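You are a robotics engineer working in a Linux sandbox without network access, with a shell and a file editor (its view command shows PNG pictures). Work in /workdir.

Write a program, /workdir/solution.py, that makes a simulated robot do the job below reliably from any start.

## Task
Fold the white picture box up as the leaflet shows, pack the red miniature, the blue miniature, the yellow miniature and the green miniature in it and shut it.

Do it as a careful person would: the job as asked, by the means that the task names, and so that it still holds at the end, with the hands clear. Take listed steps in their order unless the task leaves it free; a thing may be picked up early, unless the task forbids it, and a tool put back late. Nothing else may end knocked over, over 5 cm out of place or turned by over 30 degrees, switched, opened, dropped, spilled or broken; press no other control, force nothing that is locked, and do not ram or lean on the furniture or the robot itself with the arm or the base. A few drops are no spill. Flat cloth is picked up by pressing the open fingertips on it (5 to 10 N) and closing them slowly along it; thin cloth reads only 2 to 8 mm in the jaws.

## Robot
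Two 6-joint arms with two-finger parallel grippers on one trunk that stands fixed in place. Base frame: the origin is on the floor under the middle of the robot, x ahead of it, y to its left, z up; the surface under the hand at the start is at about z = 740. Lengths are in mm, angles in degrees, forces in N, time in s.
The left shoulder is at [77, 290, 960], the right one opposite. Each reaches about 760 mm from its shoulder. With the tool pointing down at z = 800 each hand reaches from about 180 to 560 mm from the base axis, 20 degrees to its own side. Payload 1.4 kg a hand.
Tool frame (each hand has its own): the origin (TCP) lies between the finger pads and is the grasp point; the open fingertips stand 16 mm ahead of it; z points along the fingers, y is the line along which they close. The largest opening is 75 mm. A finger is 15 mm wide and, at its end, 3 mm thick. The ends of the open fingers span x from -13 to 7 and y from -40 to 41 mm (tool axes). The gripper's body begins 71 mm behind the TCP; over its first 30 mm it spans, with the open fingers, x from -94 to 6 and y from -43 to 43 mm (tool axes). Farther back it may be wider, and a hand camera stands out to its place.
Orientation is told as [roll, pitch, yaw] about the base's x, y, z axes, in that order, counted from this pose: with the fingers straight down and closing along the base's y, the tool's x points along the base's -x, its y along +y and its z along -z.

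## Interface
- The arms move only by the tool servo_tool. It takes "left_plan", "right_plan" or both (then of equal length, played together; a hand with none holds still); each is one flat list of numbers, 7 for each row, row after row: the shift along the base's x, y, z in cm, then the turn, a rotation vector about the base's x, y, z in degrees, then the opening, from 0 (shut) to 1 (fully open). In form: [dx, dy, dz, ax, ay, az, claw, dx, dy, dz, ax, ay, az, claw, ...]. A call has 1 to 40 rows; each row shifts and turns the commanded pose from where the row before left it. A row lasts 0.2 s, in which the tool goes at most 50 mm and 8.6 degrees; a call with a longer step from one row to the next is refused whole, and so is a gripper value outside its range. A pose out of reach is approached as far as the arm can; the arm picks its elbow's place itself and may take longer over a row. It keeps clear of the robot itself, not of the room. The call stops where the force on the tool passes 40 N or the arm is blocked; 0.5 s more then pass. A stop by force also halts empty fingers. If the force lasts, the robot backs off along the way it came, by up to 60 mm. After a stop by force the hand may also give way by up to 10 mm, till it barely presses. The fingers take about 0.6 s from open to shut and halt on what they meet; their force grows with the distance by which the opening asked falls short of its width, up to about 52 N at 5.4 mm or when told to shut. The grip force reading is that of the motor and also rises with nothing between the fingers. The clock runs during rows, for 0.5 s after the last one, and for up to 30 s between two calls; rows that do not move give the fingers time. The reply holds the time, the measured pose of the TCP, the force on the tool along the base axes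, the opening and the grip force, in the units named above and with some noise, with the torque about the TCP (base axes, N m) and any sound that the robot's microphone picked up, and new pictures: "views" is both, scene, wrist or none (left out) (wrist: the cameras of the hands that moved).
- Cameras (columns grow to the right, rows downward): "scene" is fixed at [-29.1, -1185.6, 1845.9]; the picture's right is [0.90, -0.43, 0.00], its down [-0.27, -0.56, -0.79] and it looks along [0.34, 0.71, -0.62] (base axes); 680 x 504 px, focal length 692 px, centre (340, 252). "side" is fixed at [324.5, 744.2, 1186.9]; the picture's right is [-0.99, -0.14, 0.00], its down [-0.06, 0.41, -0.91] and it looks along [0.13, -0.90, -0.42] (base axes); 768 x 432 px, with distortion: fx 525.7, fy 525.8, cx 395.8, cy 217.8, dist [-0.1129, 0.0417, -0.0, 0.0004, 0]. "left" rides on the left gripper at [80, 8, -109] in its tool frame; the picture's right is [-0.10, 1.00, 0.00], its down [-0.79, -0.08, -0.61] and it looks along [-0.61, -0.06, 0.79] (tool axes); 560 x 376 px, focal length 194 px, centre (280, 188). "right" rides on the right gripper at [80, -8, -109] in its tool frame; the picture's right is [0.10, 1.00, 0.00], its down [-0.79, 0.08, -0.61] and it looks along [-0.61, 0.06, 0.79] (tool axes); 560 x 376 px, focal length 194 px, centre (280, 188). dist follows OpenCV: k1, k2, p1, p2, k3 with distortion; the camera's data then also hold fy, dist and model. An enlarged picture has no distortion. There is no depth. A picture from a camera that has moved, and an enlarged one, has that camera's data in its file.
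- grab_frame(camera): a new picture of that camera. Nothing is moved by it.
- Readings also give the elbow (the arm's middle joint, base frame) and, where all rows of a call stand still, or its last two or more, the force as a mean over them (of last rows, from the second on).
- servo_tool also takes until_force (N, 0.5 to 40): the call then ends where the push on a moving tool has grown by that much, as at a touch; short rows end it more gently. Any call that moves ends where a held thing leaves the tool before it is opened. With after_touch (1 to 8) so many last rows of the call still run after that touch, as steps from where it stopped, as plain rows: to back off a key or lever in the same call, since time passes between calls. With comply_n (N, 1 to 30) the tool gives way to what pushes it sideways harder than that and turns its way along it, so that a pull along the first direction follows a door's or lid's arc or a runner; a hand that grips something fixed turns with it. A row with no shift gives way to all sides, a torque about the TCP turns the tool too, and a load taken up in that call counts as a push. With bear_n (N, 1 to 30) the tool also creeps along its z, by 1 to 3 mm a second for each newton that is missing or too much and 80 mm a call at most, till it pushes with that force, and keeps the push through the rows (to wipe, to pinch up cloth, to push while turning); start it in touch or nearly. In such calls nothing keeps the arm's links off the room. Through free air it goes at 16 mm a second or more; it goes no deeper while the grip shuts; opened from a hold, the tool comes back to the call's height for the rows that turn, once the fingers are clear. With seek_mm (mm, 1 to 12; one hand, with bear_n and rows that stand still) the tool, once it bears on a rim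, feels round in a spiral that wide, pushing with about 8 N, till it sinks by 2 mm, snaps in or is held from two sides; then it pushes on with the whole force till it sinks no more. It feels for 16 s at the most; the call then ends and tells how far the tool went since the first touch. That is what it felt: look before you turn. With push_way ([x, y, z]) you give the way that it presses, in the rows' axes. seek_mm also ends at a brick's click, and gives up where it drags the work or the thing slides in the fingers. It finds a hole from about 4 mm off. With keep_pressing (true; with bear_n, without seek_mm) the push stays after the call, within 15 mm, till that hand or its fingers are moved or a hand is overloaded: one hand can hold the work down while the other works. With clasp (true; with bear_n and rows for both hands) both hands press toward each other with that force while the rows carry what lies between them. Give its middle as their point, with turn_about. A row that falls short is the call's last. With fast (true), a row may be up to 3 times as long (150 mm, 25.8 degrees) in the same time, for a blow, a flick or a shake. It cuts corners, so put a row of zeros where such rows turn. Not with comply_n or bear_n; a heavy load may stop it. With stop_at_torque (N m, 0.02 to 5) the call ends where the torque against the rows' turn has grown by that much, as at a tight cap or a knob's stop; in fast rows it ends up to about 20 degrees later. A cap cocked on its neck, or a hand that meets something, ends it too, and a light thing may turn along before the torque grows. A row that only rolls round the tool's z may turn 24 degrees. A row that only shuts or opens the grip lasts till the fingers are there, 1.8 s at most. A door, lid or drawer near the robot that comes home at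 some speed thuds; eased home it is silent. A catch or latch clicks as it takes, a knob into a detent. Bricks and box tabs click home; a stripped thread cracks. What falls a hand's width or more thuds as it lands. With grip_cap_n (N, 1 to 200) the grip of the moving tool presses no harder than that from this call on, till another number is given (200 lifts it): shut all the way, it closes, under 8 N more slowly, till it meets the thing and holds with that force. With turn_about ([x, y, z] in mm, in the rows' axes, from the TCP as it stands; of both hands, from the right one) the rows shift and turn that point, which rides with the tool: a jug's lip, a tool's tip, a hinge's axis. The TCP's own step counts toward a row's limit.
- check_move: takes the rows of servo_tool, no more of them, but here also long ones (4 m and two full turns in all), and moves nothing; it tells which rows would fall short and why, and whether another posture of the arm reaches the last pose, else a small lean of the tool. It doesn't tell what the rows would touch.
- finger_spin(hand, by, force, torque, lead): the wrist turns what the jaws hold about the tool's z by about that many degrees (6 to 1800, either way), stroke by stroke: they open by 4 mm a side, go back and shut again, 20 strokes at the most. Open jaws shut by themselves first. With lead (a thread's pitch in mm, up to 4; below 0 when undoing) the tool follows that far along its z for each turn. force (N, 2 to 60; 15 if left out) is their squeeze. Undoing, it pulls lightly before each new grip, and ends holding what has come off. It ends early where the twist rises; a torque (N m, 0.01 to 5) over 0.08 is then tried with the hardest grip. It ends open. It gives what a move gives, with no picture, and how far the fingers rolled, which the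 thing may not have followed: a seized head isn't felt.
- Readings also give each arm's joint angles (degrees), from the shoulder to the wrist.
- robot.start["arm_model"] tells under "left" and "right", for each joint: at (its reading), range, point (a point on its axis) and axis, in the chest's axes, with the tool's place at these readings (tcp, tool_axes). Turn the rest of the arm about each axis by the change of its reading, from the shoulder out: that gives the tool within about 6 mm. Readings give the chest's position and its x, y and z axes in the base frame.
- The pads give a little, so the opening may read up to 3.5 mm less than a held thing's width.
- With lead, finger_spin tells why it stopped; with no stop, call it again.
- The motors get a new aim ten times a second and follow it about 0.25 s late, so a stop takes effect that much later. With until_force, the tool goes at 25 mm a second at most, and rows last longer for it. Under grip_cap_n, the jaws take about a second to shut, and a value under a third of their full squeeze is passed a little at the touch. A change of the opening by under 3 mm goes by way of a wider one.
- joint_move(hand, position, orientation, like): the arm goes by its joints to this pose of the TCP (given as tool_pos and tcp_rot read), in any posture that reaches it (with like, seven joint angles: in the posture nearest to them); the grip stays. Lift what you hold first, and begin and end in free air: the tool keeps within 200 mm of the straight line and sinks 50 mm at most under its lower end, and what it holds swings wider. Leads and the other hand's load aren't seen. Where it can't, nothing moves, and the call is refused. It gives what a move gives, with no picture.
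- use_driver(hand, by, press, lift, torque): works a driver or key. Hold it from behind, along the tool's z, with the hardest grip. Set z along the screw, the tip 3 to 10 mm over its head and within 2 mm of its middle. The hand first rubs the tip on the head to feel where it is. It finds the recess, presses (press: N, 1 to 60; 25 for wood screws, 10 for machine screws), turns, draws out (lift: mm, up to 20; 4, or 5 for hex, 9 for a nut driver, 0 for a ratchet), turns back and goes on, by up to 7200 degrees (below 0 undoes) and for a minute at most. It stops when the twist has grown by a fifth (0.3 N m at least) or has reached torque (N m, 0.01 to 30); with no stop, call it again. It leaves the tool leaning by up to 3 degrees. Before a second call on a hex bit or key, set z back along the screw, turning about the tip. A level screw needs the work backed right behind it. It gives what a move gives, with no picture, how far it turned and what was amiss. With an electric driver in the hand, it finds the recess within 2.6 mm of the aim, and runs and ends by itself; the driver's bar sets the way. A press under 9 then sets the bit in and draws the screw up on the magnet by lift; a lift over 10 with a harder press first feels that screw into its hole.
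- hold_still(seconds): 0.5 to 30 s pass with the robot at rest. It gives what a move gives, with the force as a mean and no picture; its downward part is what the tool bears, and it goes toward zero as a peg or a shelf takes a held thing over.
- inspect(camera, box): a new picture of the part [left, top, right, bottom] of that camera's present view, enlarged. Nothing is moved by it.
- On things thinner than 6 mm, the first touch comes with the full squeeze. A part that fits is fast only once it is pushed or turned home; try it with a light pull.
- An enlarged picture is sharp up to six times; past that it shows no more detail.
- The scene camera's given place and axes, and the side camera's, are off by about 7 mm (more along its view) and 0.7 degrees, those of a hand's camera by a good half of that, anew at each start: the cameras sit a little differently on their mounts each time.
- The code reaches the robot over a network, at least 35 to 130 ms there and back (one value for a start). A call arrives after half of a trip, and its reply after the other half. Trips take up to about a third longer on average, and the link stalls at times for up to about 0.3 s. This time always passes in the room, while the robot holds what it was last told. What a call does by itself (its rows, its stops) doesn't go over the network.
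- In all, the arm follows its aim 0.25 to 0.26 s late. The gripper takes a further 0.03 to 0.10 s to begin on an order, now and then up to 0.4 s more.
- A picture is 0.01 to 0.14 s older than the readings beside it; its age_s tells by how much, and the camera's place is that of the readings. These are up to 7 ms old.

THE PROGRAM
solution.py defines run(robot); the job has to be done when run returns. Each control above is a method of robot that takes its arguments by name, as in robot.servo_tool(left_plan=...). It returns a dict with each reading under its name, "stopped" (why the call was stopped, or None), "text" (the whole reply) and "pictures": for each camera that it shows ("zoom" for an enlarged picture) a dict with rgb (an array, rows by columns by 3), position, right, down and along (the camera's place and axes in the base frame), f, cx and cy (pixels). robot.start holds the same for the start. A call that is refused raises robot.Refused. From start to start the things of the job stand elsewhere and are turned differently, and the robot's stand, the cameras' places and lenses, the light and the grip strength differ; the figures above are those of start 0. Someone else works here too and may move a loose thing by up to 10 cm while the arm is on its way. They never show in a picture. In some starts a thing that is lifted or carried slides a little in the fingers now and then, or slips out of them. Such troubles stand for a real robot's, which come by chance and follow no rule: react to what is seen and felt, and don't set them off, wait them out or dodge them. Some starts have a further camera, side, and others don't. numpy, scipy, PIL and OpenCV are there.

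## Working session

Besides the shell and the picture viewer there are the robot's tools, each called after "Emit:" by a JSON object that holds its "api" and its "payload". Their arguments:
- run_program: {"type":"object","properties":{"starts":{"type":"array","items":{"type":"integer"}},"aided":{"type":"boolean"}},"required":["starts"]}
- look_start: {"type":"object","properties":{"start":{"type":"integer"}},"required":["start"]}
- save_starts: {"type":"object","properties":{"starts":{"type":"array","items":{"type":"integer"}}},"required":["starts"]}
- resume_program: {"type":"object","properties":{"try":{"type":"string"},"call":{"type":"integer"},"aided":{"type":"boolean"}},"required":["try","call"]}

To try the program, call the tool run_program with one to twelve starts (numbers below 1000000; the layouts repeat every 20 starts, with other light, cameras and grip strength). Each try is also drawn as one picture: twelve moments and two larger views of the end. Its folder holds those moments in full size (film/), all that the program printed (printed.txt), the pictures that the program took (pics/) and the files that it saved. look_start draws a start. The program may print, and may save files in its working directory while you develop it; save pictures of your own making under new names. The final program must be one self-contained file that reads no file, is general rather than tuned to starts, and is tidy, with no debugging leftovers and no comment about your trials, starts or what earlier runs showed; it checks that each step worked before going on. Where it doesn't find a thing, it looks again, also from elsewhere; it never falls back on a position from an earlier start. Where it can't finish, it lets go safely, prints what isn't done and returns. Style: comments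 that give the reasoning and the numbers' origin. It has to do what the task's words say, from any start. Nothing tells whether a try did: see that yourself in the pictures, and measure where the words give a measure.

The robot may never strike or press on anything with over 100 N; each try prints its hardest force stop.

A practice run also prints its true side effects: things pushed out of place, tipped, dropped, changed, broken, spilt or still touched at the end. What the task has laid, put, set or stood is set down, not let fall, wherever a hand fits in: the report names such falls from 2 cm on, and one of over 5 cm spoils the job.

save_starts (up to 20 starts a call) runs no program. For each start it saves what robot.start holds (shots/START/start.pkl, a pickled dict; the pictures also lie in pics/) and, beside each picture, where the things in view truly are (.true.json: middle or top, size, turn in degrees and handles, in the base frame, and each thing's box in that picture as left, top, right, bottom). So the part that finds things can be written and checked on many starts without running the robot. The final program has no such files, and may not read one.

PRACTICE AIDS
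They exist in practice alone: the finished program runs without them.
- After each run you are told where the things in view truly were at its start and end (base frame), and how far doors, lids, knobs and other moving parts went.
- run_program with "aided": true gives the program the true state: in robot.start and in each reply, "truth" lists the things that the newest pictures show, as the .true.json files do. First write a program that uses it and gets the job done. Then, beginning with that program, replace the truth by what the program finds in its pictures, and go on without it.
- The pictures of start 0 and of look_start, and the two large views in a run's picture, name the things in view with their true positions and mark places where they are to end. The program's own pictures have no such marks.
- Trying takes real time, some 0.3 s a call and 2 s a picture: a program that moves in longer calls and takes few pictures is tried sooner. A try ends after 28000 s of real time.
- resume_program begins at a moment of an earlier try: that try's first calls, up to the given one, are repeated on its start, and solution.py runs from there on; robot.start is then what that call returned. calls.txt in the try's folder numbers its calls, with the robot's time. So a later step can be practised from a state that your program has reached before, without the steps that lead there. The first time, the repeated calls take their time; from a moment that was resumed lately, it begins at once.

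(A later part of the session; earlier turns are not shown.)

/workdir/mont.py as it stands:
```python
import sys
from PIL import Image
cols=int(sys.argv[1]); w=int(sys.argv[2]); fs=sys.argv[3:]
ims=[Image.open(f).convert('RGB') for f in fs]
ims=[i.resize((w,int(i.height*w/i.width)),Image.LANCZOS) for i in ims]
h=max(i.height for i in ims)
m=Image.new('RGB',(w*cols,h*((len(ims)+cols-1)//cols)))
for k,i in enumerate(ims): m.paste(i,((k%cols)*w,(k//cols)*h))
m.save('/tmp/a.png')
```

```bash
cd /workdir && cat src/arm.py src/dev.py mk lg sum last
```

```text
import copy
import re

import numpy as np
import cv2
from scipy.spatial.transform import Rotation

DOWN = np.diag([-1.0, 1.0, -1.0])
JOINTS = [0, 1, 3, 4, 5, 6]
FRICTION = np.array([0.26, 0.68, 0.48, 0.47, 0.41, 0.35])
SAG = np.array([0.04, -0.40, 0.20, -0.08, -0.06, 0.09])
BACKLASH = np.array([0.15, 0.06, 0.04, 0.06, 0.05, 0.03])
STIFFNESS = np.array([80.0, 80.0, 80.0, 10.0, 10.0, 10.0])
FINGER_BALLS = [(0, 2, 10, 6), (-8, 4, -10, 12), (-13, 10, -42, 19), (-50, 8, -50, 19), (-13, 10, -78, 20),
                (-75, 10, -78, 20)]
HAND_BALLS = [(-45, 0, -85, 34), (-45, 0, -115, 34), (0, 0, -125, 12), (25, 0, -125, 12), (50, 0, -125, 12),
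              (85, 0, -118, 22)]
SPAN = 75.0
UP = np.array([0.0, 0.0, 1.0])
SHUT_TIP = np.array([0.0, 0.0, 16.0])


def vec(*v):
    return np.array(v, float)


def turn(*degrees):
    return cv2.Rodrigues(np.radians(np.array(degrees, float).ravel()))[0]


def turn_of(R):
    return np.degrees(cv2.Rodrigues(R)[0].ravel())


def gap(a, b):
    return (np.linalg.norm(a[:, None, :3] - b[:, :3], axis=2) - a[:, 3:] - b[:, 3]).min()


class Unreachable(Exception):
    pass


class Chain:
    def __init__(self, model, chest):
        self.at = np.array(model['at'])[JOINTS]
        self.points = np.array(model['point'])[JOINTS] + chest
        axes = np.array(model['axis'])[JOINTS]
        self.axes = axes / np.linalg.norm(axes, axis=1)[:, None]
        self.limits = np.array(model['range'])[JOINTS]
        self.tcp = np.array(model['tcp']) + chest
        self.tool = Rotation.from_matrix(np.array(model['tool_axes']).T).as_matrix()
        self.wrist = self.tool.T @ (self.points[4] - self.tcp)

    def frames(self, q):
        R, t = np.eye(3), np.zeros(3)
        axes, points = np.empty((6, 3)), np.empty((6, 3))
        for i in range(6):
            axes[i], points[i] = R @ self.axes[i], R @ self.points[i] + t
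            R = R @ turn(self.axes[i] * (q[i] - self.at[i]))
            t = points[i] - R @ self.points[i]
        return R @ self.tcp + t, R @ self.tool, axes, points

    def pose(self, q):
        return self.frames(q)[:2]

    def solve(self, p, R, q):
        q = np.array(q, float)
        for _ in range(40):
            now, Rnow, axes, points = self.frames(q)
            miss = np.r_[p - now, np.radians(turn_of(R @ Rnow.T)) * 200]
            if np.abs(miss).max() < 0.02:
                return q
            J = np.vstack([np.cross(axes, now - points).T, axes.T * 200])
            step = np.degrees(np.linalg.solve(J.T @ J + 25 * np.eye(6), J.T @ miss))
            q += step * min(1.0, 25 / np.abs(step).max())
        raise Unreachable('no posture for %s' % np.round(p))

    def inverse(self, p, R):
        wrist = p + R @ self.wrist
        away = wrist - self.points[0]
        home = self.tcp + self.tool @ self.wrist - self.points[0]
        bearing = np.degrees(np.arctan2(away[1], away[0]) - np.arctan2(home[1], home[0]))
        q = vec(self.at[0] + bearing * np.sign(self.axes[0][2]), 30, 70, 60, 90, 0)
        _, R0, axes, _ = self.frames(q)
        q[5] = np.clip(turn_of(R @ R0.T) @ axes[5], -118, 118)
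        q = self.solve(p, R, q)
        q[5] = (q[5] + 180) % 360 - 180
        if self.room(q) < 2:
            raise Unreachable('joints %s' % np.round(q))
        return q

    def balls(self, q, opening):
        p, R, _, joints = self.frames(q)
        hand = [(x, side * (opening / 2 + y), z, r) for side in (1, -1) for x, y, z, r in FINGER_BALLS] + HAND_BALLS
        hand = np.array(hand, float)
        hand[:, :3] = hand[:, :3] @ R.T + p
        arm = [[*joints[4], 47], [*joints[3], 55]]
        arm += [[*(joints[3] + (joints[2] - joints[3]) * s), 38] for s in np.linspace(0.2, 1, 6)]
        return np.vstack([hand, arm])

    def room(self, q):
        return min((q - self.limits[:, 0]).min(), (self.limits[:, 1] - q).min())


class Arm:
    def __init__(self, rig, name):
        self.rig, self.name, self.own = rig, name, 1 if name == 'left' else -1
        self.chain = Chain(rig.reply['arm_model'][name], np.array(rig.reply['chest position']))
        self.claw = min(SPAN, rig.reply[name + '_opening'])
        self.error = lambda q: np.zeros(6)
        self.slip = np.zeros(6)
        self.resync()

    def reading(self):
        r = self.rig.reply
        R = Rotation.from_euler('xyz', r[self.name + '_tcp_rot'], degrees=True).as_matrix() @ DOWN
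        return np.array(r[self.name + '_tool_pos']), R

    def joints(self):
        return self.chain.solve(*self.reading(), np.array(self.rig.reply[self.name + '_joint angles'])[JOINTS])

    def true(self, q):
        return q + self.error(q) - BACKLASH * self.slip

    def pose(self):
        return self.chain.pose(self.true(self.joints()))

    def goal(self):
        return self.chain.pose(self.true(self.q))

    def resync(self):
        self.command = self.reading()
        self.q = self.joints()
        self.push = np.zeros(3)
        self.rows = []

    def drop(self, rows):
        for row in rows[::-1]:
            self.command = self.command[0] - 10 * vec(*row[:3]), turn(row[3:6]).T @ self.command[1]
        self.rows = []

    def at(self, point=SHUT_TIP):
        p, R = self.pose()
        return p + R @ point

    def opening(self):
        return self.rig.reply[self.name + '_opening']

    def settle(self):
        p, R = self.chain.pose(self.joints())
        wanted, Rwanted = self.chain.pose(self.q)
        self.command = self.command[0] + p - wanted, self.command[1] @ Rwanted.T @ R
        return self

    def lack(self, point):
        p, R, axes, points = self.chain.frames(self.joints())
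        wanted, Rwanted = self.chain.pose(self.q)
        J = np.cross(axes, p + R @ point - points).T
        give = J / STIFFNESS @ J.T / 1000 + np.eye(3)
        return np.linalg.solve(give, wanted + Rwanted @ point - p - R @ point)

    def insist(self, times):
        for _ in range(times):
            self.to(push=np.clip(self.push + 0.8 * self.lack(SHUT_TIP), -4, 4)).wait(2).go()

    def grip(self):
        return self.rig.reply[self.name + '_grasp_force']

    def force(self):
        return np.array(self.rig.reply[self.name + '_force'])

    def add(self, p, R, point, push, claw):
        before = self.true(self.q)
        wanted = self.chain.solve(p, R, before)
        self.slip = np.clip(self.slip + (wanted - before) / 0.12, -1, 1)
        q = self.q + wanted - before
        q += wanted - self.true(q)
        _, _, axes, points = self.chain.frames(q)
        torque = np.cross(axes, p + R @ point - points) @ push / 1000
        aim = q + SAG + FRICTION * self.slip + np.degrees(torque / STIFFNESS)
        if min(self.chain.room(q), self.chain.room(aim) + 2) < -2:
            raise Unreachable('%s joints %s' % (self.name, np.round(aim)))
        aim = np.clip(aim, self.chain.limits[:, 0] + 0.5, self.chain.limits[:, 1] - 0.5)
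        cp, cR = self.chain.pose(aim)
        shift, swing = cp - self.command[0], turn_of(cR @ self.command[1].T)
        n = int(max(np.linalg.norm(shift) / 48, np.linalg.norm(swing) / 8.4)) + 1
        self.rows += [[*(shift / 10 / n), *(swing / n), np.clip(claw / SPAN, 0, 1)]] * n
        self.command, self.q, self.push, self.claw = (cp, cR), q, push, claw
        self.rig.planned(self, q, aim)

    def to(self, place=None, R=None, point=SHUT_TIP, push=(0, 0, 0), claw=None, step=30.0, gradually=False):
        p0, R0 = self.goal()
        start = p0 + R0 @ point
        place = start if place is None else np.asarray(place, float)
        R = R0 if R is None else R
        swing = turn_of(R @ R0.T)
        push0, push = self.push, np.asarray(push, float)
        claw0, claw = self.claw, self.claw if claw is None else claw
        n = int(max(np.linalg.norm(place - start) / step, np.linalg.norm(swing) / min(7.0, step),
                    np.linalg.norm(push - push0) / 4)) + 1
        for s in np.arange(1, n + 1) / n:
            Rs = turn(swing * s) @ R0
            self.add(start + (place - start) * s - Rs @ point, Rs, point, push0 + (push - push0) * s,
                     claw0 + (claw - claw0) * s if gradually else claw)
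        return self

    def posture(self, place, R, point=SHUT_TIP):
        p = np.asarray(place, float) - R @ point
        return self.chain.inverse(p, R)

    def swing(self, q1, claw):
        q0 = self.true(self.q)
        reach = np.linalg.norm(self.chain.pose(q1)[0] - self.goal()[0])
        n = int(max(np.abs(q1 - q0).max() / 5.0, reach / 35)) + 1
        for s in np.arange(1, n + 1) / n:
            self.add(*self.chain.pose(q0 + (q1 - q0) * s), SHUT_TIP, np.zeros(3), claw)
        return self

    def wait(self, rows, claw=None):
        self.claw = self.claw if claw is None else claw
        self.rows += [[0, 0, 0, 0, 0, 0, np.clip(self.claw / SPAN, 0, 1)]] * rows
        return self

    def go(self, **options):
        return self.rig.go(**options)


class Rig:
    def __init__(self, robot):
        self.robot, self.reply, self.clicks = robot, robot.start, 0
        self.left, self.right = Arm(self, 'left'), Arm(self, 'right')

    def go(self, **options):
        arms = [a for a in (self.left, self.right) if a.rows]
        n = max([len(a.rows) for a in arms], default=0)
        for a in arms:
            a.wait(n - len(a.rows))
        for first in range(0, n, 40):
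            plans = {a.name + '_plan': [float(v) for row in a.rows[first:first + 40] for v in row] for a in arms}
            self.reply = self.robot.servo_tool(**plans, **options)
            self.clicks += self.reply['text'].count('click')
            if self.reply['stopped']:
                for a in arms:
                    a.resync()
                return False
            last = re.search(r'row (\d+): the arm would meet', self.reply['text'])
            if last:
                for a in arms:
                    a.drop(a.rows[first + int(last[1]):])
                return False
        for a in arms:
            a.rows = []
        return True

    def hold(self, seconds):
        self.go()
        self.reply = self.robot.hold_still(seconds=seconds)

    def planned(self, arm, q, aim):
        pass


MARGINS = vec(25, 50, 40, 170, -640)
SWEEP = vec(6, 6, 5, 3.5, 3, 1.8)


class Route:
    def __init__(self, arm, other, things, opening):
        self.arm, self.things, self.opening = arm, things, opening
        self.other = other.chain.balls(other.true(other.q), other.claw)

    def clearance(self, q):
        balls = self.arm.chain.balls(q, self.opening)
        x, bottom = balls[:, 0], balls[:, 2] - balls[:, 3]
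        return vec(gap(balls[:20], self.things), gap(balls, self.other), bottom.min() - TABLE,
                   (x - balls[:, 3] + np.maximum(0, bottom - 880) * 2)[:20].min(), -(x + balls[:, 3]).max())

    def slack(self, path, ends, enough):
        worst = 0.0
        for a, b in zip(path, path[1:]):
            n = int(np.linalg.norm((b - a) * SWEEP) / 18) + 1
            for q in np.linspace(a, b, n + 1)[1:]:
                needs = [clear - 4 + 0.1 * np.linalg.norm((q - end) * SWEEP) for end, clear in ends]
                worst = min(worst, (self.clearance(q) - np.min([MARGINS, *needs], 0)).min())
                if worst < enough:
                    return worst
        return worst

    def find(self, goal):
        chain, start = self.arm.chain, self.arm.true(self.arm.q)
        ends = [(q, self.clearance(q)) for q in (start, goal)]
        chance = np.random.default_rng(0)
        def stray(q, size):
            return np.clip(q + chance.normal(size=6) * size / SWEEP, chain.limits[:, 0] + 6, chain.limits[:, 1] - 6)
        def backed(q, by):
            p, R = chain.pose(q)
            try:
                return stray(chain.solve(p - R[:, 2] * by / 2 + (0, 0, by / 2), R, q), 0)
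            except Unreachable:
                return q
        paths = [[start, goal]]
        for by in (25, 50, 90):
            first, last = backed(start, by), backed(goal, by)
            paths += [[start, first, goal], [start, last, goal], [start, first, last, goal]]
            paths += [[start, first, stray((first + last) / 2, size), last, goal] for size in np.linspace(30, 140, 60)]
        paths.sort(key=lambda path: np.linalg.norm(np.diff(path, axis=0) * SWEEP, axis=1).sum())
        best, most = None, -np.inf
        for path in paths:
            slack = self.slack(path, ends, most)
            if slack > most:
                best, most = path, slack
            if most >= 0:
                break
        self.most = most
        return best[1:]


import pickle,builtins,os,traceback
DRY=os.getcwd().startswith('/tmp/dry')
NOTES=True; MAXBAD=5; import time
LOG=open('log.txt','w')
def log(*a): builtins.print(*a,file=LOG,flush=True)
def f1(v,f='%.1f'): return '('+' '.join(f%x for x in np.ravel(v))+')'
TN={'left side':'side+','right side':'side-','left front ear':'ear+','right front ear':'ear-','left back ear':'heel+','right back ear':'heel-','front wall':'front','wall top':'top','inner wall':'inner','back wall':'back','lid':'lid','left lid wing':'wing+','right lid wing':'wing-','lid flap':'flap'}
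def tr(r): return {t['name'].replace('white picture box','').strip():t for t in r.get('truth',[])}
def tangs(r): return {TN[k]:v['now'] for k,v in tr(r).items() if 'now' in v and k in TN}
def save(n,rgb): cv2.imwrite(n+'.jpg',rgb[...,::-1],[cv2.IMWRITE_JPEG_QUALITY,92])
def draw(v,R,t):
    im=v.rgb.copy(); keep,P,sl,miss,w,_=v.edges(R,t,1)
    for u,ww in zip(v.project(P),w): cv2.circle(im,tuple(int(x) for x in np.round(u)),1,(255,0,0) if ww<.4 else (0,0,255),-1)
    return im
class Spy:
    def __init__(s,robot,start,n): s.r,s.start,s.n,s.Refused=robot,start,n,robot.Refused; s.fresh={}; s.truth={}; s.box=None; s.things={}
    def __getattr__(s,k):
        def call(**a):
            r=getattr(s.r,k)(**a); s.n+=1; s.truth.update(tangs(r)); s.fresh.update(tangs(r)); s.things.update(tr(r))
            if '' in tr(r): t=tr(r)['']; s.box=vec(*t['centre'],(t['yaw']+360)%360-180,t['tilt'])
            for l in r['text'].split('\n'):
                if l and not l.startswith(('time','left_','right_','chest','left joints','right joints','stops so far')) and k in('servo_tool','hold_still') and not DRY: log('  >>',s.n,l.replace('stopped in ','').replace('; the commanded pose is now the measured one','').replace('out of reach, approached as far as the arm can','OOR')[:130])
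            return r
        return call
class Dev(Job):
    n=0; rec=[]
    def local(s,P): return s.heading().T@(P-s.box[:3])
    def look(s,*arms):
        if DRY: s.eye.P[range(4,19),range(4,19)]=1; return [View(s.robot.start['pictures'][a.name]) for a in arms]
        s.robot.fresh={}
        return Job.look(s,*arms)
    def looked(s,shots,fits):
        e=s.eye
        if fits is None:
            s.before=e.x.copy(),e.P.copy(),[e.seen_at[a] for a in(s.left,s.right)]
            return
        T=s.robot.fresh; bad={k:s.angle(k)-v for k,v in T.items() if abs(s.angle(k)-v)>4.5}
        off=s.box[[0,1,3]]-s.robot.box[[0,1,3]]; jump=s.off is None or np.abs(off-s.off).max()>4; s.off=off
        s.rec.append(dict(shots=[(v.rgb,v.free,a.name,qq,a.slip.copy(),v.f,v.centre) for v,a,qq in shots],before=s.before,x=e.x.copy(),truth=dict(T),box=s.robot.box,things=dict(s.robot.things),n=s.n,tints=s.tints))
        for v,a,_ in shots: save('v%03d'%s.n,draw(v,*e.frames())); s.n+=1
        new={k:v for k,v in T.items() if abs(v-s.last.get(k,0))>3.5}; s.last.update(new)
        log('v%03d'%(s.n-1),'#%d'%s.robot.n,''.join(a.name[0] for _,a,_ in shots),'/'.join('%.2f'%f[1] for f in fits),f1(s.box[[0,1,3]],'%.0f'),('off'+f1(off,'%.0f'))*int(jump),' '.join('%s=%.0f'%kv for kv in new.items()),'ERR '*bool(bad)+' '.join('%s%+.0f'%kv for kv in bad.items()))
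    def tmini(s,colour):
        t=s.robot.things[colour+' miniature']; return vec(*t['centre'][:2],t['centre'][2]-8,t['yaw']%180-90)
    def find_mini(s,view,colour,floor=BOARD_TOP):
        if DRY: return None if floor!=BOARD_TOP else vec(*s.place(*s.packed[colour][:2],3),0) if colour in s.packed else s.tmini(colour)
        p=Job.find_mini(s,view,colour,floor); builtins.print(' '+colour[0]+('-' if p is None else f1((p-s.tmini(colour))[[0,1,3]]-(*s.off[:2],0),'%.0f')),end='',file=LOG); return p
    def calibrate(s):
        Job.calibrate(s)
        if DRY: s.outset=float(np.clip(s.tmini('blue')[0]-594,0,25))
        log('outset',s.outset)
    def shut(s):
        try: Job.shut(s)
        except Trouble:
            if not DRY: raise
    def chose(s,arm,tilt,p): log('  PICK',arm.name,tilt,f1(p[:2],'%.0f'))
    def in_hand(s,off): log(' in hand',f1(off,'%.0f'))
    def stowed(s,colour):
        if DRY: return
        s.robot.inspect(camera='side',box=[20,20,660,420])
        t=s.tmini(colour); b=s.robot.box
        log('     in box',f1(turn(0,0,-b[3])@(t[:3]-vec(*b[:2],740)),'%.0f'),'%.0f'%(t[3]-b[3]))
    def troubled(s,e):
        log('TROUBLE #%d'%s.robot.n,repr(e),[f.name for f in traceback.extract_tb(e.__traceback__)[1:5]]); s.bad=getattr(s,'bad',0)+1
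        pickle.dump(s.state(),open('ck_t%d.pkl'%s.robot.n,'wb'))
        if s.bad>MAXBAD: raise RuntimeError('enough')
    def note(s,name,arm=None,cam='side'):
        arm=arm or s.left
        s.robot.fresh={}; R=s.rig.reply
        if name and NOTES: s.robot.inspect(camera=cam,box=[20,20,660,420])
        p,Rr=arm.pose(); gp,gR=arm.goal()
        log('   ',' '.join('%s=%.0f%s'%(n,s.robot.truth.get(n,-99),'?'*(n not in s.robot.fresh)) for n in name.split()),'o%.1f g%.0f'%(arm.opening(),arm.grip()),'e',f1(s.heading().T@(p+Rr@SHUT_TIP-gp-gR@SHUT_TIP),'%.0f'),'F',f1(R[arm.name+'_force'],'%.0f'))
    def routed(s,route,path):
        if route.most<0: log('ROUTE',route.arm.name,'%.0f'%route.most,len(path),[f.line[:60] for f in traceback.extract_stack()[-5:-2]][-2:])
    def trace(s,arm,force=0): DRY or builtins.print(' F'+f1(arm.force(),'%.0f') if force else ' %s%.0f/g%.0f'%(arm.name[0],arm.opening(),arm.grip()),file=LOG,end='')
    def probe(s,hand,tag=''): s.note(hand.name,hand.arm)
    def shot(s,cam='scene',at=(0,0,20),w=110):
        if DRY: return
        if cam in('left','right'): box=[100,20,460,300]
        else:
            u=View(s.robot.start['pictures'][cam]).project(s.place(*at)); box=[int(max(0,u[0]-w)),int(max(0,u[1]-w*.7)),int(u[0]+w),int(u[1]+w*.7)]
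        r=s.robot.inspect(camera=cam,box=box); save('v%03d'%s.n,r['pictures']['zoom']['rgb']); log('v%03d'%s.n,'zoom',cam); s.n+=1
    def state(s):
        e=s.eye
        return dict(start=s.robot.start,n=s.robot.n,truth=s.robot.truth,tbox=s.robot.box,things=s.robot.things,reply={k:v for k,v in s.rig.reply.items() if k!='pictures'},x=e.x,P=e.P,seen=[e.seen_at[a] for a in(s.left,s.right)],
            arms=[{k:getattr(a,k) for k in('command','q','push','claw','slip','rows')} for a in(s.left,s.right)],job={k:v for k,v in s.__dict__.items() if k not in('robot','rig','left','right','arms','eye','box','n','last','before')})
    def restore(s,c):
        e=s.eye; e.x[:]=c['x']; e.P[:]=c['P']; s.rig.reply=c['reply']; s.robot.truth,s.robot.box,s.robot.things=c['truth'],c['tbox'],c['things']; s.__dict__.update(c['job'])
        for a,q,d in zip((s.left,s.right),c['seen'],c['arms']): e.seen_at[a]=q; a.__dict__.update(d)
WORST={}; GAP=45; JOB=[]
def planned(rig,arm,q,aim):
    if not DRY: return
    o=rig.left if arm is rig.right else rig.right; b=arm.chain.balls(q,arm.claw); c=arm.chain.balls(aim,arm.claw)[:20]; c=c[c[:,2]-c[:,3]<880]
    where=tuple(f.name for f in traceback.extract_stack() if f.filename.endswith('solution.py') and f.name not in('planned','add','to','swing','run','travel','rise','route','attempt','gather','<lambda>'))
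    card=np.vstack([d@R.T+t for d,R,t in zip(BLANK.dots,*JOB[0].eye.frames())]); card=np.c_[card,np.zeros(len(card))]
    for k,v,lim in(('armcard',gap(b[12:],card),5),('gap',gap(b,o.chain.balls(o.q,o.claw)),GAP),('stand',(c[:,0]-c[:,3]).min(initial=999),160),('limit',min(arm.chain.room(q),arm.chain.room(aim)),0.6)):
        if v<lim and v<WORST.get((k,arm.name,where),999): WORST[k,arm.name,where]=v
Rig.planned=planned
def run(robot):
    c=pickle.load(open(RESUME,'rb')) if RESUME else None; t0=time.time()
    if DRY and c: robot.r.update(c['reply'])
    spy=Spy(robot,c['start'] if c else robot.start,c['n'] if c else 0); s=Dev(spy); s.off=None; s.last={}; JOB.append(s)
    spy.things.update(tr(spy.start))
    if c: s.restore(c); s.bad=0; s.rig.clicks=0
    try:
        for step in TODO or STEPS:
            log('==',step,'#%d'%spy.n,time.strftime('%H:%M:%S'),'t=%.0f'%s.rig.reply['time']); pickle.dump(s.state(),open('ck_%s.pkl'%step,'wb'))
            if not s.attempt(getattr(s,step)): log('GAVE UP'); break
        pickle.dump(s.state(),open('ck_end.pkl','wb'))
    except Exception as e: log('CRASH',repr(e)); [log('  at',f.name,f.line[:90]) for f in traceback.extract_tb(e.__traceback__)[-3:]]
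    for k,v in WORST.items(): log('WARN',k,'%.0f'%v)
    log('== end #%d'%spy.n,time.strftime('%H:%M:%S')); pickle.dump(s.rec,open('rec.pkl','wb'))
#!/bin/bash
# ./mk START [RUN CKPT [steps...]]   builds the dev solution (optionally resuming) and dry-runs it
cd /workdir; S=$1; R=None; T='[]'
if [ -n "$2" ]; then D=$(ls -d runs/$2*_start$S | tail -1); R="'/workdir/$D/ck_$3.pkl'"; C=$3; shift 3; T=$(python3 -c "import sys;print(sys.argv[1:])" "$@"); [ "$T" = '[]' ] && T="STEPS[STEPS.index('$C'):]"
python3 -c "import pickle;print('resume try','$(basename $D)','call',pickle.load(open($R,'rb'))['n'])"; fi
(cat src/arm.py src/box.py src/eye.py src/find.py src/job.py src/dev.py; [ -f src/x.py ] && cat src/x.py; echo "RESUME=$R; TODO=$T") > solution.py
python3 dry.py $((S%20)) 2>&1 | tail -4; grep -v ' push (' /tmp/dry/log.txt | grep -v "^==" | tail -12 | cut -c1-170
#!/bin/bash
# ./lg START [from-regex [to-regex]]  (first range only)
cd /workdir; awk -v a="${2:-.}" -v b="${3:-NEVER}" 'on&&$0~b{print;exit} $0~a{on=1} on' $(./last $1)/log.txt | sed 's/the held thing left the tool/HL/; s/ (left hand)/L/; s/ (right hand)/R/; s/  */ /g' | grep -v -E '^ >> [0-9]+ row [0-9]+[LR]: HL|^v[0-9]+ #[0-9]+ [lr]+ 0.[7-9][0-9] \([-0-9 ]*\) $' | cut -c1-${W:-200}
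#!/usr/bin/env python3
import sys,glob,re,pickle,os
for d in sorted(glob.glob('/workdir/runs/%s_start*'%sys.argv[1]),key=lambda d:int(d.split('start')[-1])):
    try: L=open(d+'/log.txt').read()
    except: print(d,'no log'); continue
    st=re.findall(r'== (\w+) #\d+ \S+ t=(\d+)',L); n=d.split('start')[-1]
    print(n,'last',st[-1],'|',' '.join('%s%d'%(a[0].replace('fold_','')[:5],int(b[1])-int(a[1])) for a,b in zip(st[3:],st[4:])),'| stops',len(re.findall('limit at|blocked',L)),'OOR',L.count('OOR'),'ERR',L.count('ERR'))
    tr=re.findall(r"(?:TROUBLE (#\d+)|CRASH) \w+\((.{0,60}?)\)",L)
    if tr: print('    ','; '.join(a+b for a,b in tr)[:330])
#!/bin/bash
ls -d /workdir/runs/*_start$1 | tail -1
```

```bash
cd /workdir && ./sum 077; for s in 66 83 81; do echo "---- $s"; W=170 ./lg $s '== fold_front' '== raise_lid' | head -42; done
```

```text
66 last ('fold_front', '522') | far_s259 near_115 ears130 | stops 1 OOR 0 ERR 29
     #364'the inner wall does not roll over'; #430'the inner wall does not roll over'; #501'the inner wall does not roll over'; #565'the inner wall does not roll over'; #631'the inner wall does not roll over'; #695'the inner wall does not roll over'; 'enough'
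69 last ('shut', '812') | far_s154 near_116 ears129 front119 raise52 near_49 far_w40 flap34 pack102 | stops 0 OOR 0 ERR 2
72 last ('shut', '875') | far_s197 near_115 ears148 front124 raise48 near_49 far_w40 flap35 pack101 | stops 1 OOR 1 ERR 11
75 last ('shut', '944') | far_s273 near_114 ears130 front124 raise52 near_51 far_w42 flap37 pack103 | stops 2 OOR 0 ERR 5
76 last ('shut', '1016') | far_s216 near_179 ears131 front120 raise52 near_51 far_w40 flap34 pack175 | stops 1 OOR 1 ERR 7
     #448'the box is not to be seen'; #498'a miniature is out of reach'
77 last ('shut', '819') | far_s148 near_116 ears144 front123 raise52 near_49 far_w40 flap34 pack96 | stops 0 OOR 2 ERR 5
78 last ('shut', '927') | far_s268 near_112 ears129 front128 raise52 near_48 far_w39 flap34 pack100 | stops 1 OOR 1 ERR 7
79 last ('shut', '880') | far_s186 near_138 ears132 front136 raise51 near_50 far_w39 flap34 pack97 | stops 0 OOR 1 ERR 19
80 last ('shut', '858') | far_s166 near_117 ears132 front140 raise53 near_53 far_w40 flap35 pack104 | stops 1 OOR 0 ERR 19
81 last ('shut', '1003') | far_s219 near_114 ears130 front251 raise52 near_50 far_w38 flap34 pack98 | stops 1 OOR 5 ERR 13
     #334'the inner wall does not roll over'
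82 last ('shut', '849') | far_s143 near_118 ears134 front141 raise53 near_52 far_w40 flap36 pack113 | stops 2 OOR 1 ERR 16
83 last ('fold_front', '452') | far_s183 near_119 ears132 | stops 0 OOR 0 ERR 37
     #301'the tabs are not in their slots'; #369'the tabs are not in their slots'; #425'the inner wall does not roll over'; #494'the inner wall does not roll over'; #556'the inner wall does not roll over'; #621'the inner wall does not roll over'; 'enough'
---- 66
== fold_front #291 10:59:52 t=522
 side+=92 o2.2 g58 e (-7 3 -2) F (5 -1 10)
v052 #308 r 0.89 (360 1 -1) front=4 
 front=43 top=92 inner=8 ear+=88 ear-=91 side+=84 side-=92 o17.8 g0 e (-1 1 -2) F (-5 3 2)
 front=49 top=105 inner=11 ear+=100 ear-=91 side+=88 side-=92 o17.8 g0 e (-2 -5 -3) F (2 -4 18)
 front=49 top=105 inner=11 ear+=103 ear-=91 side+=89 side-=92 o17.8 g0 e (-2 -5 -3) F (1 -4 19)
 front=23 top=117 inner=7 ear+=89 ear-=92 side+=87 side-=84 o43.3 g0 e (-0 -6 2) F (3 -3 6)
 front=30 top=116 inner=7 ear+=96 ear-=100 side+=88 side-=85 o34.0 g0 e (0 -2 2) F (-2 2 8)
 front=28 top=117 inner=7 ear+=98 ear-=101 side+=88 side-=85 o30.3 g0 e (-0 2 5) F (-1 1 24)
 front=26 top=118 inner=7 ear+=98 ear-=101 side+=88 side-=85 o27.0 g0 e (-0 3 8) F (1 0 24)
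TROUBLE #364 Trouble('the inner wall does not roll over') ['fold_front']
v054 #369 lr 0.82 (372 2 -2) off(-7 5 1) top=94 front=25 ERR inner+20 top-28 front+13
v055 #372 l 0.79 (372 3 -2) ERR inner+11 front+13 top-29
v056 #378 l 0.85 (366 -2 -1) ERR front+13 top-28
v057 #381 l 0.76 (364 -1 -1) ERR inner-11 front+12 top-26
 side+=92 o2.2 g59 e (-6 3 -5) F (4 -2 9)
v059 #390 lr 0.86 (361 6 -1) off(-9 11 1) ERR top-26 front+7
v060 #394 r 0.85 (362 7 -1) ERR top-24 front+15
 front=27 top=94 inner=1 ear+=88 ear-=91 side+=84 side-=92 o17.4 g0 e (1 2 -1) F (4 -3 -0)
 front=21 top=92 inner=1 ear+=88 ear-=91 side+=84 side-=92 o17.4 g0 e (-9 11 -38) F (-1 -1 2)
 front=21 top=92 inner=1 ear+=88 ear-=91 side+=84 side-=81 o17.4 g0 e (-9 12 -38) F (1 -0 2)
 front=10 top=84 inner=0 ear+=88 ear-=91 side+=84 side-=81 o42.5 g0 e (-5 3 -15) F (5 -3 -2)
 front=14 top=88 inner=0 ear+=88 ear-=91 side+=84 side-=81 o34.4 g0 e (-6 4 -15) F (-3 2 1)
 front=1 top=92 inner=1 ear+=88 ear-=91 side+=84 side-=81 o30.7 g0 e (-12 16 -23) F (-1 1 4)
 front=1 top=98 inner=1 ear+=88 ear-=91 side+=84 side-=81 o26.6 g0 e (-13 14 -22) F (-4 3 3)
TROUBLE #430 Trouble('the inner wall does not roll over') ['fold_front']
v062 #435 lr 0.82 (372 8 -2) top=86 front=15 side-=80 ERR inner+113 top-32 front+29
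v063 #438 l 0.73 (371 6 -2) ERR inner+113 front+29 top-32
v064 #444 l 0.82 (362 -0 -0) ERR inner+113 front+28 top-32
v065 #448 l 0.71/0.70/0.71/0.57 (361 -1 -0) ERR inner+114 front+29 top-33
 side+=92 o2.2 g59 e (-6 3 -7) F (6 -2 8)
v067 #457 lr 0.84 (354 9 1) ERR inner+116 top-33 front+26
v068 #461 r 0.78 (355 16 1) top=77 ERR inner+116 front+26 top-26
 front=15 top=77 inner=-0 ear+=88 ear-=91 side+=84 side-=92 o17.4 g0 e (3 0 1) F (-2 2 -1)
 front=12 top=77 inner=-0 ear+=88 ear-=91 side+=84 side-=92 o17.8 g0 e (-11 17 -39) F (-2 1 4)
 front=12 top=77 inner=-0 ear+=88 ear-=91 side+=84 side-=81 o17.8 g0 e (-12 17 -39) F (-1 1 4)
 front=12 top=77 inner=-0 ear+=88 ear-=91 side+=84 side-=81 o43.3 g0 e (-4 8 -14) F (2 -2 0)
 front=15 top=77 inner=-0 ear+=88 ear-=91 side+=84 side-=81 o33.7 g0 e (-6 9 -15) F (-4 3 1)
 front=8 top=77 inner=-0 ear+=88 ear-=91 side+=84 side-=81 o31.8 g0 e (-11 20 -26) F (-3 2 2)
 front=9 top=77 inner=-0 ear+=88 ear-=91 side+=84 side-=81 o27.4 g0 e (-10 18 -21) F (-4 2 2)
TROUBLE #501 Trouble('the inner wall does not roll over') ['fold_front']
v070 #506 lr 0.87 (359 21 2) ERR inner+17 top-16
---- 83
== fold_front #234 10:57:03 t=452
v046 #237 l 0.84 (369 3 -1) ERR side-+5
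 side+=92 o2.4 g52 e (-6 3 -4) F (6 -3 8)
v049 #251 r 0.92 (363 7 -1) front=6 
 front=89 top=64 inner=10 ear+=96 ear-=90 side+=84 side-=92 o18.1 g0 e (-0 -1 -4) F (2 -3 3)
 front=89 top=75 inner=16 ear+=98 ear-=90 side+=85 side-=92 o18.1 g0 e (-1 0 -4) F (4 -2 19)
 front=87 top=80 inner=13 ear+=96 ear-=90 side+=86 side-=92 o18.1 g0 e (-1 1 -4) F (3 -2 19)
 front=82 top=81 inner=13 ear+=89 ear-=88 side+=87 side-=86 o42.9 g0 e (-1 -7 -7) F (5 -5 2)
 front=83 top=83 inner=14 ear+=89 ear-=91 side+=87 side-=86 o34.0 g0 e (-1 -5 -6) F (-3 2 4)
 front=90 top=98 inner=24 ear+=92 ear-=93 side+=90 side-=91 o30.8 g1 e (-2 -4 -11) F (-1 0 8)
 front=90 top=97 inner=35 ear+=91 ear-=92 side+=90 side-=91 o30.2 g3 e (-0 0 0) F (4 -2 2)
 front=90 top=70 inner=110 ear+=90 ear-=90 side+=88 side-=88 o8.9 g28 e (0 -8 3) F (-4 2 12)
v050 #297 l 0.59/0.89 (367 5 -1) off(4 8 2) inner=62 top=55 front=53 ear-=85 side+=87 side-=84 back=6 ERR inner+5 ear-+5
v052 #301 lr 0.89 (369 9 -1) ERR inner+11 top-13 ear-+6
TROUBLE #301 Trouble('the tabs are not in their slots') ['fold_front']
v054 #305 lr 0.88 (369 10 -1) ERR inner+13 top-16 ear-+7
v055 #308 l 0.85 (368 8 -1) ERR inner+8 top-9 ear-+7
 side+=92 o2.4 g52 e (-6 2 -4) F (5 -2 7)
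v057 #317 lr 0.89 (363 11 -1) ERR top-8 inner+9 ear-+7
v058 #321 r 0.91 (365 11 -1) ERR inner+9 top-7 ear-+7
 front=52 top=57 inner=63 ear+=88 ear-=91 side+=87 side-=92 o17.8 g0 e (4 -2 3) F (4 -3 -0)
 front=52 top=58 inner=67 ear+=88 ear-=91 side+=90 side-=92 o17.8 g0 e (4 4 -5) F (4 -2 17)
 front=53 top=58 inner=67 ear+=88 ear-=91 side+=91 side-=92 o17.8 g0 e (4 4 -5) F (3 -2 18)
 front=39 top=58 inner=65 ear+=85 ear-=82 side+=87 side-=87 o43.2 g0 e (3 -4 1) F (5 -3 6)
 front=42 top=59 inner=65 ear+=86 ear-=86 side+=87 side-=87 o34.3 g0 e (3 1 1) F (-3 4 7)
 front=22 top=63 inner=68 ear+=82 ear-=82 side+=90 side-=87? o31.3 g2 e (2 20 -4) F (1 3 12)
 front=21 top=54 inner=58 ear+=82 ear-=82 side+=87 side-=82 o27.0 g0 e (-8 12 -20) F (-3 3 2)
 front=44 top=51 inner=7 ear+=84 ear-=82 side+=85 side-=82 o9.2 g22 e (-3 -1 5) F (-0 3 15)
v059 #365 l 0.58/0.71/0.57/0.61 (363 11 1) off(4 39 2) inner=28 top=49 front=30 ear+=84 ERR inner+45 top+7 front+31 ear++6 ear-+8
v061 #369 lr 0.85 (365 -14 1) off(6 14 2) ERR inner-35 front+28 ear-+5
TROUBLE #369 Trouble('the tabs are not in their slots') ['fold_front']
v063 #373 lr 0.84 (366 -15 1) ERR inner-31 ear-+5 front+27
v064 #376 l 0.70/0.74 (364 -17 1) ERR inner-27 top-15 ear-+5
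 side+=92 o2.4 g53 e (-4 2 -1) F (6 -2 8)
v066 #385 lr 0.83 (363 -17 1) ERR inner-27 top-16 ear-+5
v067 #389 r 0.88 (363 -16 1) ERR inner-26 top-17 ear-+5
 front=30 top=49 inner=28 ear+=88 ear-=88 side+=84 side-=92 o18.4 g0 e (-0 1 -3) F (4 -3 -1)
 front=27 top=49 inner=28 ear+=88 ear-=88 side+=84 side-=92 o18.4 g0 e (-8 15 -39) F (-0 -0 4)
 front=25 top=49 inner=28 ear+=88 ear-=88 side+=84 side-=82 o18.4 g0 e (-8 15 -39) F (0 0 3)
 front=13 top=50 inner=30 ear+=88 ear-=88 side+=84 side-=82 o43.2 g0 e (-6 7 -18) F (4 -2 -0)
 front=18 top=52 inner=32 ear+=88 ear-=88 side+=84 side-=82 o34.3 g0 e (-8 7 -16) F (0 1 0)
 front=3 top=53 inner=36 ear+=88 ear-=88 side+=84 side-=82 o30.8 g1 e (-15 22 -28) F (-4 3 2)
---- 81
== fold_front #262 10:58:42 t=480
 side+=92 o2.3 g59 e (-6 3 -5) F (6 -1 10)
 >> 281 right hand OOR: row 17 (row 17: the arm would meet the robot's body; short by 6.0 mm and 2.0 degrees)
 >> 282 right hand OOR: row 1 (row 1: the arm would meet the robot's body; short by 19.0 mm and 2.0 degrees)
 >> 289 right hand OOR: row 6 (row 6: the arm would meet the robot's body; short by 6.0 mm and 1.0 degrees)
v053 #290 r 0.81 (351 4 -1) front=5 
 >> 299 right hand OOR: row 1 (row 1: the arm would meet the robot's body; short by 25.0 mm and 7.0 degrees)
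 front=104 top=25 inner=10 ear+=145 ear-=151 side+=69 side-=71 o17.3 g0 e (-1 -2 -1) F (4 1 5)
 front=104 top=57 inner=9 ear+=147 ear-=150 side+=70 side-=71 o17.9 g0 e (-0 2 -1) F (2 -2 20)
 front=92 top=82 inner=5 ear+=154 ear-=117 side+=82 side-=91 o17.7 g0 e (-1 7 -2) F (2 1 19)
 front=86 top=75 inner=6 ear+=98 ear-=95 side+=83 side-=84 o42.8 g1 e (0 -3 -4) F (3 -3 4)
 front=86 top=76 inner=6 ear+=98 ear-=95 side+=84 side-=84 o34.0 g0 e (0 -3 -2) F (-4 2 6)
 front=91 top=84 inner=9 ear+=106 ear-=102 side+=88 side-=88 o31.0 g2 e (0 -7 3) F (-3 2 14)
 front=91 top=93 inner=9 ear+=105 ear-=102 side+=92 side-=91 o27.2 g1 e (1 -10 7) F (-2 2 22)
 front=91 top=94 inner=10 ear+=103 ear-=101 side+=92 side-=92 o24.3 g0 e (1 -12 10) F (-2 1 23)
TROUBLE #334 Trouble('the inner wall does not roll over') ['fold_front']
v055 #340 lr 0.56/0.66/0.58/0.87 (360 -47 -2) off(12 3 1) top=55 front=60 side+=87 side-=80 
 side+=92 o2.3 g58 e (-6 4 -4) F (7 -2 10)
 front=88 top=71 inner=4 ear+=93 ear-=90 side+=85 side-=92 o18.2 g0 e (-1 -1 -2) F (3 -4 1)
 front=87 top=81 inner=14 ear+=93 ear-=90 side+=87 side-=92 o18.2 g0 e (-1 2 -3) F (3 -4 20)
 front=86 top=82 inner=13 ear+=93 ear-=90 side+=87 side-=92 o18.2 g0 e (-1 2 -3) F (3 -2 20)
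 front=81 top=86 inner=10 ear+=88 ear-=88 side+=87 side-=87 o43.1 g1 e (-1 -6 -7) F (4 -3 3)
 front=84 top=87 inner=10 ear+=91 ear-=91 side+=87 side-=87 o34.4 g1 e (-1 -3 -5) F (-3 1 4)
 front=88 top=98 inner=29 ear+=92 ear-=93 side+=92 side-=92 o31.4 g1 e (-1 1 -12) F (-3 0 7)
 front=88 top=98 inner=44 ear+=91 ear-=90 side+=92 side-=91 o30.0 g5 e (-0 0 -0) F (-0 -2 2)
 >> 401 heard: click, click
 front=90 top=80 inner=101 ear+=90 ear-=90 side+=88 side-=88 o8.9 g25 e (2 -9 -3) F (-3 2 10)
v062 #408 l 0.89 (362 -6 -1) top=80 inner=99 front=89 side-=88 
 front=91 top=89 inner=90 side+=89 o0.0 g45 e (-1 -1 -4) F (0 1 26)
== raise_lid #411 11:06:14 t=731
```

```bash
cd /workdir && D=$(./last 66); ls $D/pics | sed -n 1,200p | grep -n zoom | head -60 | tr '\n' ' '; echo; sed -n 305,330p $D/calls.txt | cut -c1-140; W=170 ./lg 66 '== fold_ears' '== fold_front'
```

```text
49:127_zoom.json 50:127_zoom.png 57:149_zoom.json 58:149_zoom.png 59:155_zoom.json 60:155_zoom.png 69:190_zoom.json 70:190_zoom.png 71:197_zoom.json 72:197_zoom.png 77:216_zoom.json 78:216_zoom.png 89:240_zoom.json 90:240_zoom.png 95:256_zoom.json 96:256_zoom.png 97:262_zoom.json 98:262_zoom.png 103:280_zoom.json 104:280_zoom.png 129:343_zoom.json 130:343_zoom.png 137:384_zoom.json 138:384_zoom.png 139:386_zoom.json 140:386_zoom.png 141:389_zoom.json 142:389_zoom.png 143:394_zoom.json 144:394_zoom.png 145:396_zoom.json 146:396_zoom.png 147:400_zoom.json 148:400_zoom.png 149:404_zoom.json 150:404_zoom.png 161:434_zoom.json 162:434_zoom.png 169:457_zoom.json 170:457_zoom.png 171:459_zoom.json 172:459_zoom.png 173:463_zoom.json 174:463_zoom.png 175:467_zoom.json 176:467_zoom.png 177:469_zoom.json 178:469_zoom.png 179:471_zoom.json 180:471_zoom.png 181:473_zoom.json 182:473_zoom.png 195:503_zoom.json 196:503_zoom.png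 
305 563.8 s servo_tool
306 565.4 s servo_tool
307 567.9 s servo_tool
308 568.0 s grab_frame
309 569.3 s servo_tool
310 570.1 s servo_tool
311 570.9 s servo_tool
312 572.3 s servo_tool
313 573.7 s servo_tool
314 574.5 s servo_tool
315 575.2 s servo_tool
316 576.6 s servo_tool
317 578.0 s servo_tool
318 579.6 s servo_tool
319 580.8 s servo_tool
320 582.0 s servo_tool
321 582.7 s servo_tool
322 583.5 s servo_tool
323 584.7 s servo_tool
324 585.5 s servo_tool
325 586.7 s servo_tool
326 587.5 s servo_tool
327 588.2 s servo_tool
328 589.0 s servo_tool
329 590.2 s servo_tool
330 591.0 s servo_tool
== fold_ears #245 10:57:05 t=392
v040 #251 l 0.90 (365 2 -1) ERR front+5
v041 #258 l 0.89 (363 1 -1) ear+=88 
v043 #267 l 0.88 (362 1 -1) back=1 ear-=91 
v044 #271 l 0.87 (365 1 -1) side-=76 
v046 #281 r 0.93 (368 -0 -0) heel+=88 side+=82 
v048 #290 r 0.86 (368 1 -1) heel-=93 
== fold_front #291 10:59:52 t=522
```

```bash
cd /workdir && D=$(./last 66); python3 mont.py 2 760 $D/pics/384_zoom.png $D/pics/386_zoom.png $D/v052.jpg $D/v051.jpg
```

```text
(no output)
```

View /tmp/a.png

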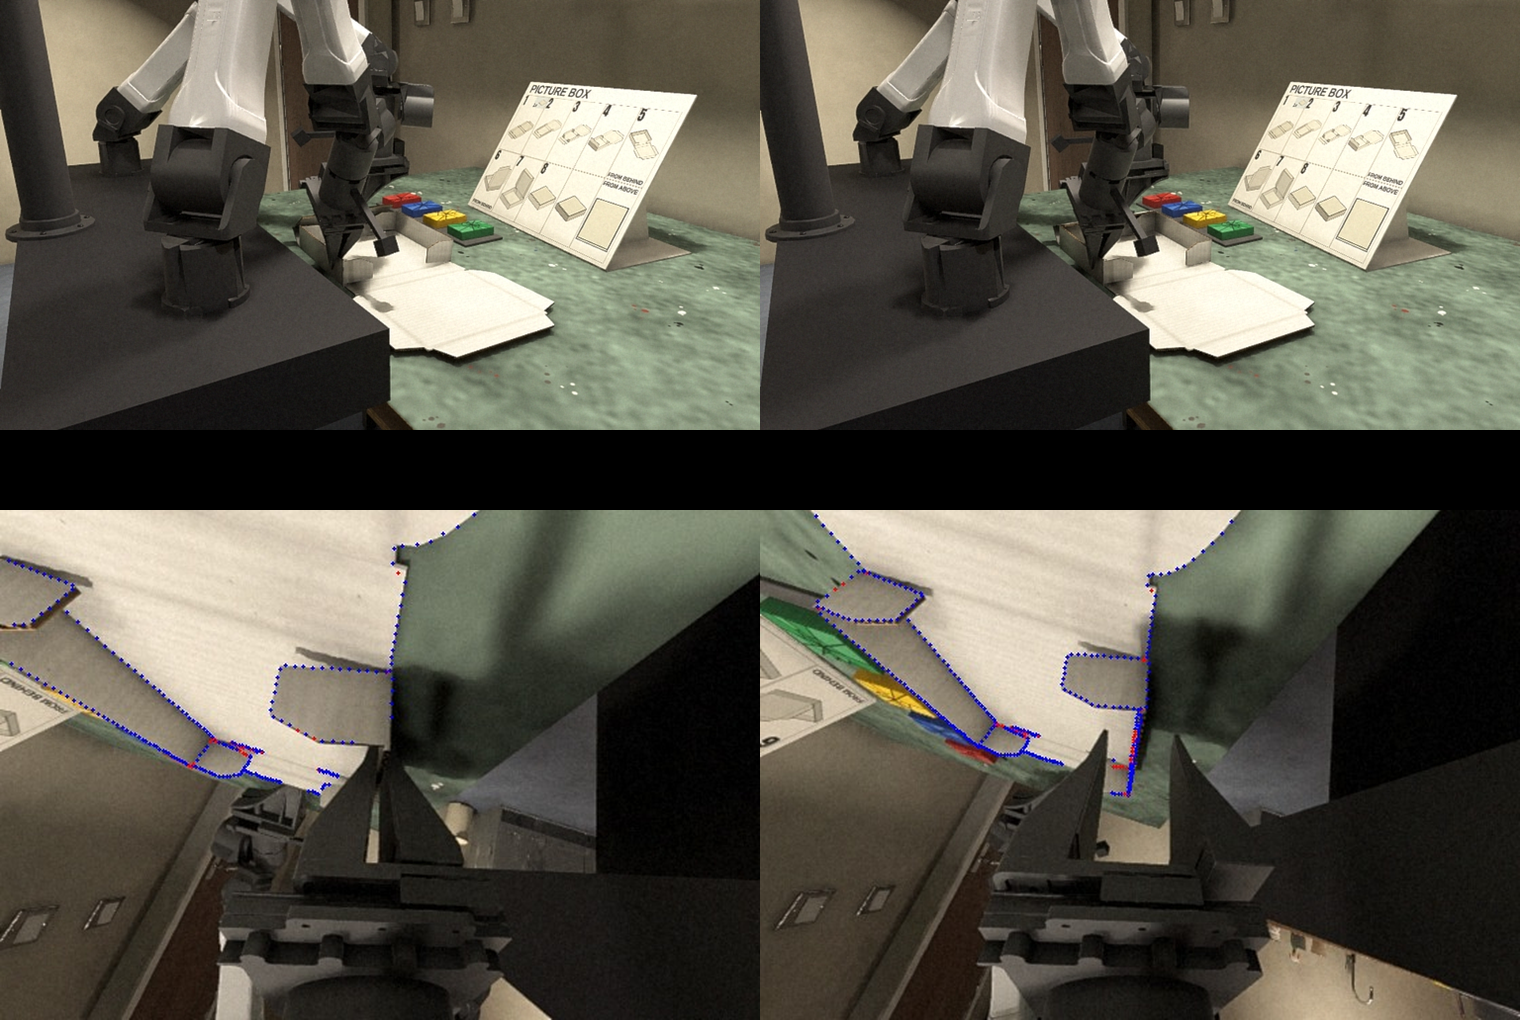

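```bash
cd /workdir && D=$(./last 66); ls $D | grep -v '^v\|^ck' ; ls $D/film; cat $D/printed.txt | head; sed -n 330,345p $D/calls.txt | tr '\n' ' '; cat $D/pics/384_zoom.json | head -c 600; echo; ls $D/pics | grep -E '^3[4-9]' | tr '\n' ' '
```

```text
calls.txt
film
film.png
log.txt
pics
printed.txt
rec.pkl
solution.py
00_0s.png
01_39s.png
02_86s.png
03_126s.png
04_183s.png
05_257s.png
06_413s.png
07_577s.png
08_715s.png
09_809s.png
10_1000s.png
11_1153s.png
330 591.0 s servo_tool 331 591.8 s servo_tool 332 592.6 s servo_tool 333 593.4 s servo_tool 334 594.9 s servo_tool 335 595.6 s servo_tool 336 596.4 s servo_tool 337 597.3 s servo_tool 338 597.4 s inspect 339 599.6 s servo_tool 340 599.7 s inspect 341 603.5 s servo_tool 342 605.3 s servo_tool 343 605.4 s inspect 344 606.8 s servo_tool 345 608.1 s servo_tool {"position": [-22.3, -767.2, 1060.0], "right": [0.8261, -0.5636, 0.0], "down": [-0.1589, -0.2329, -0.9594], "along": [0.5407, 0.7925, -0.282], "f": 555.1, "cx": 434.9, "cy": 215.0, "age_s": 0.028}
343_zoom.json 343_zoom.png 347_left.json 347_left.png 348_right.json 348_right.png 353_right.json 353_right.png 384_zoom.json 384_zoom.png 386_zoom.json 386_zoom.png 389_zoom.json 389_zoom.png 394_zoom.json 394_zoom.png 396_zoom.json 396_zoom.png 
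```

```bash
cd /workdir && D=$(./last 66); python3 -c "
from PIL import Image
im=Image.open('$D/film/07_577s.png'); print(im.size)
"; python3 mont.py 1 1100 $D/film/07_577s.png
```

```text
(640, 400)
```

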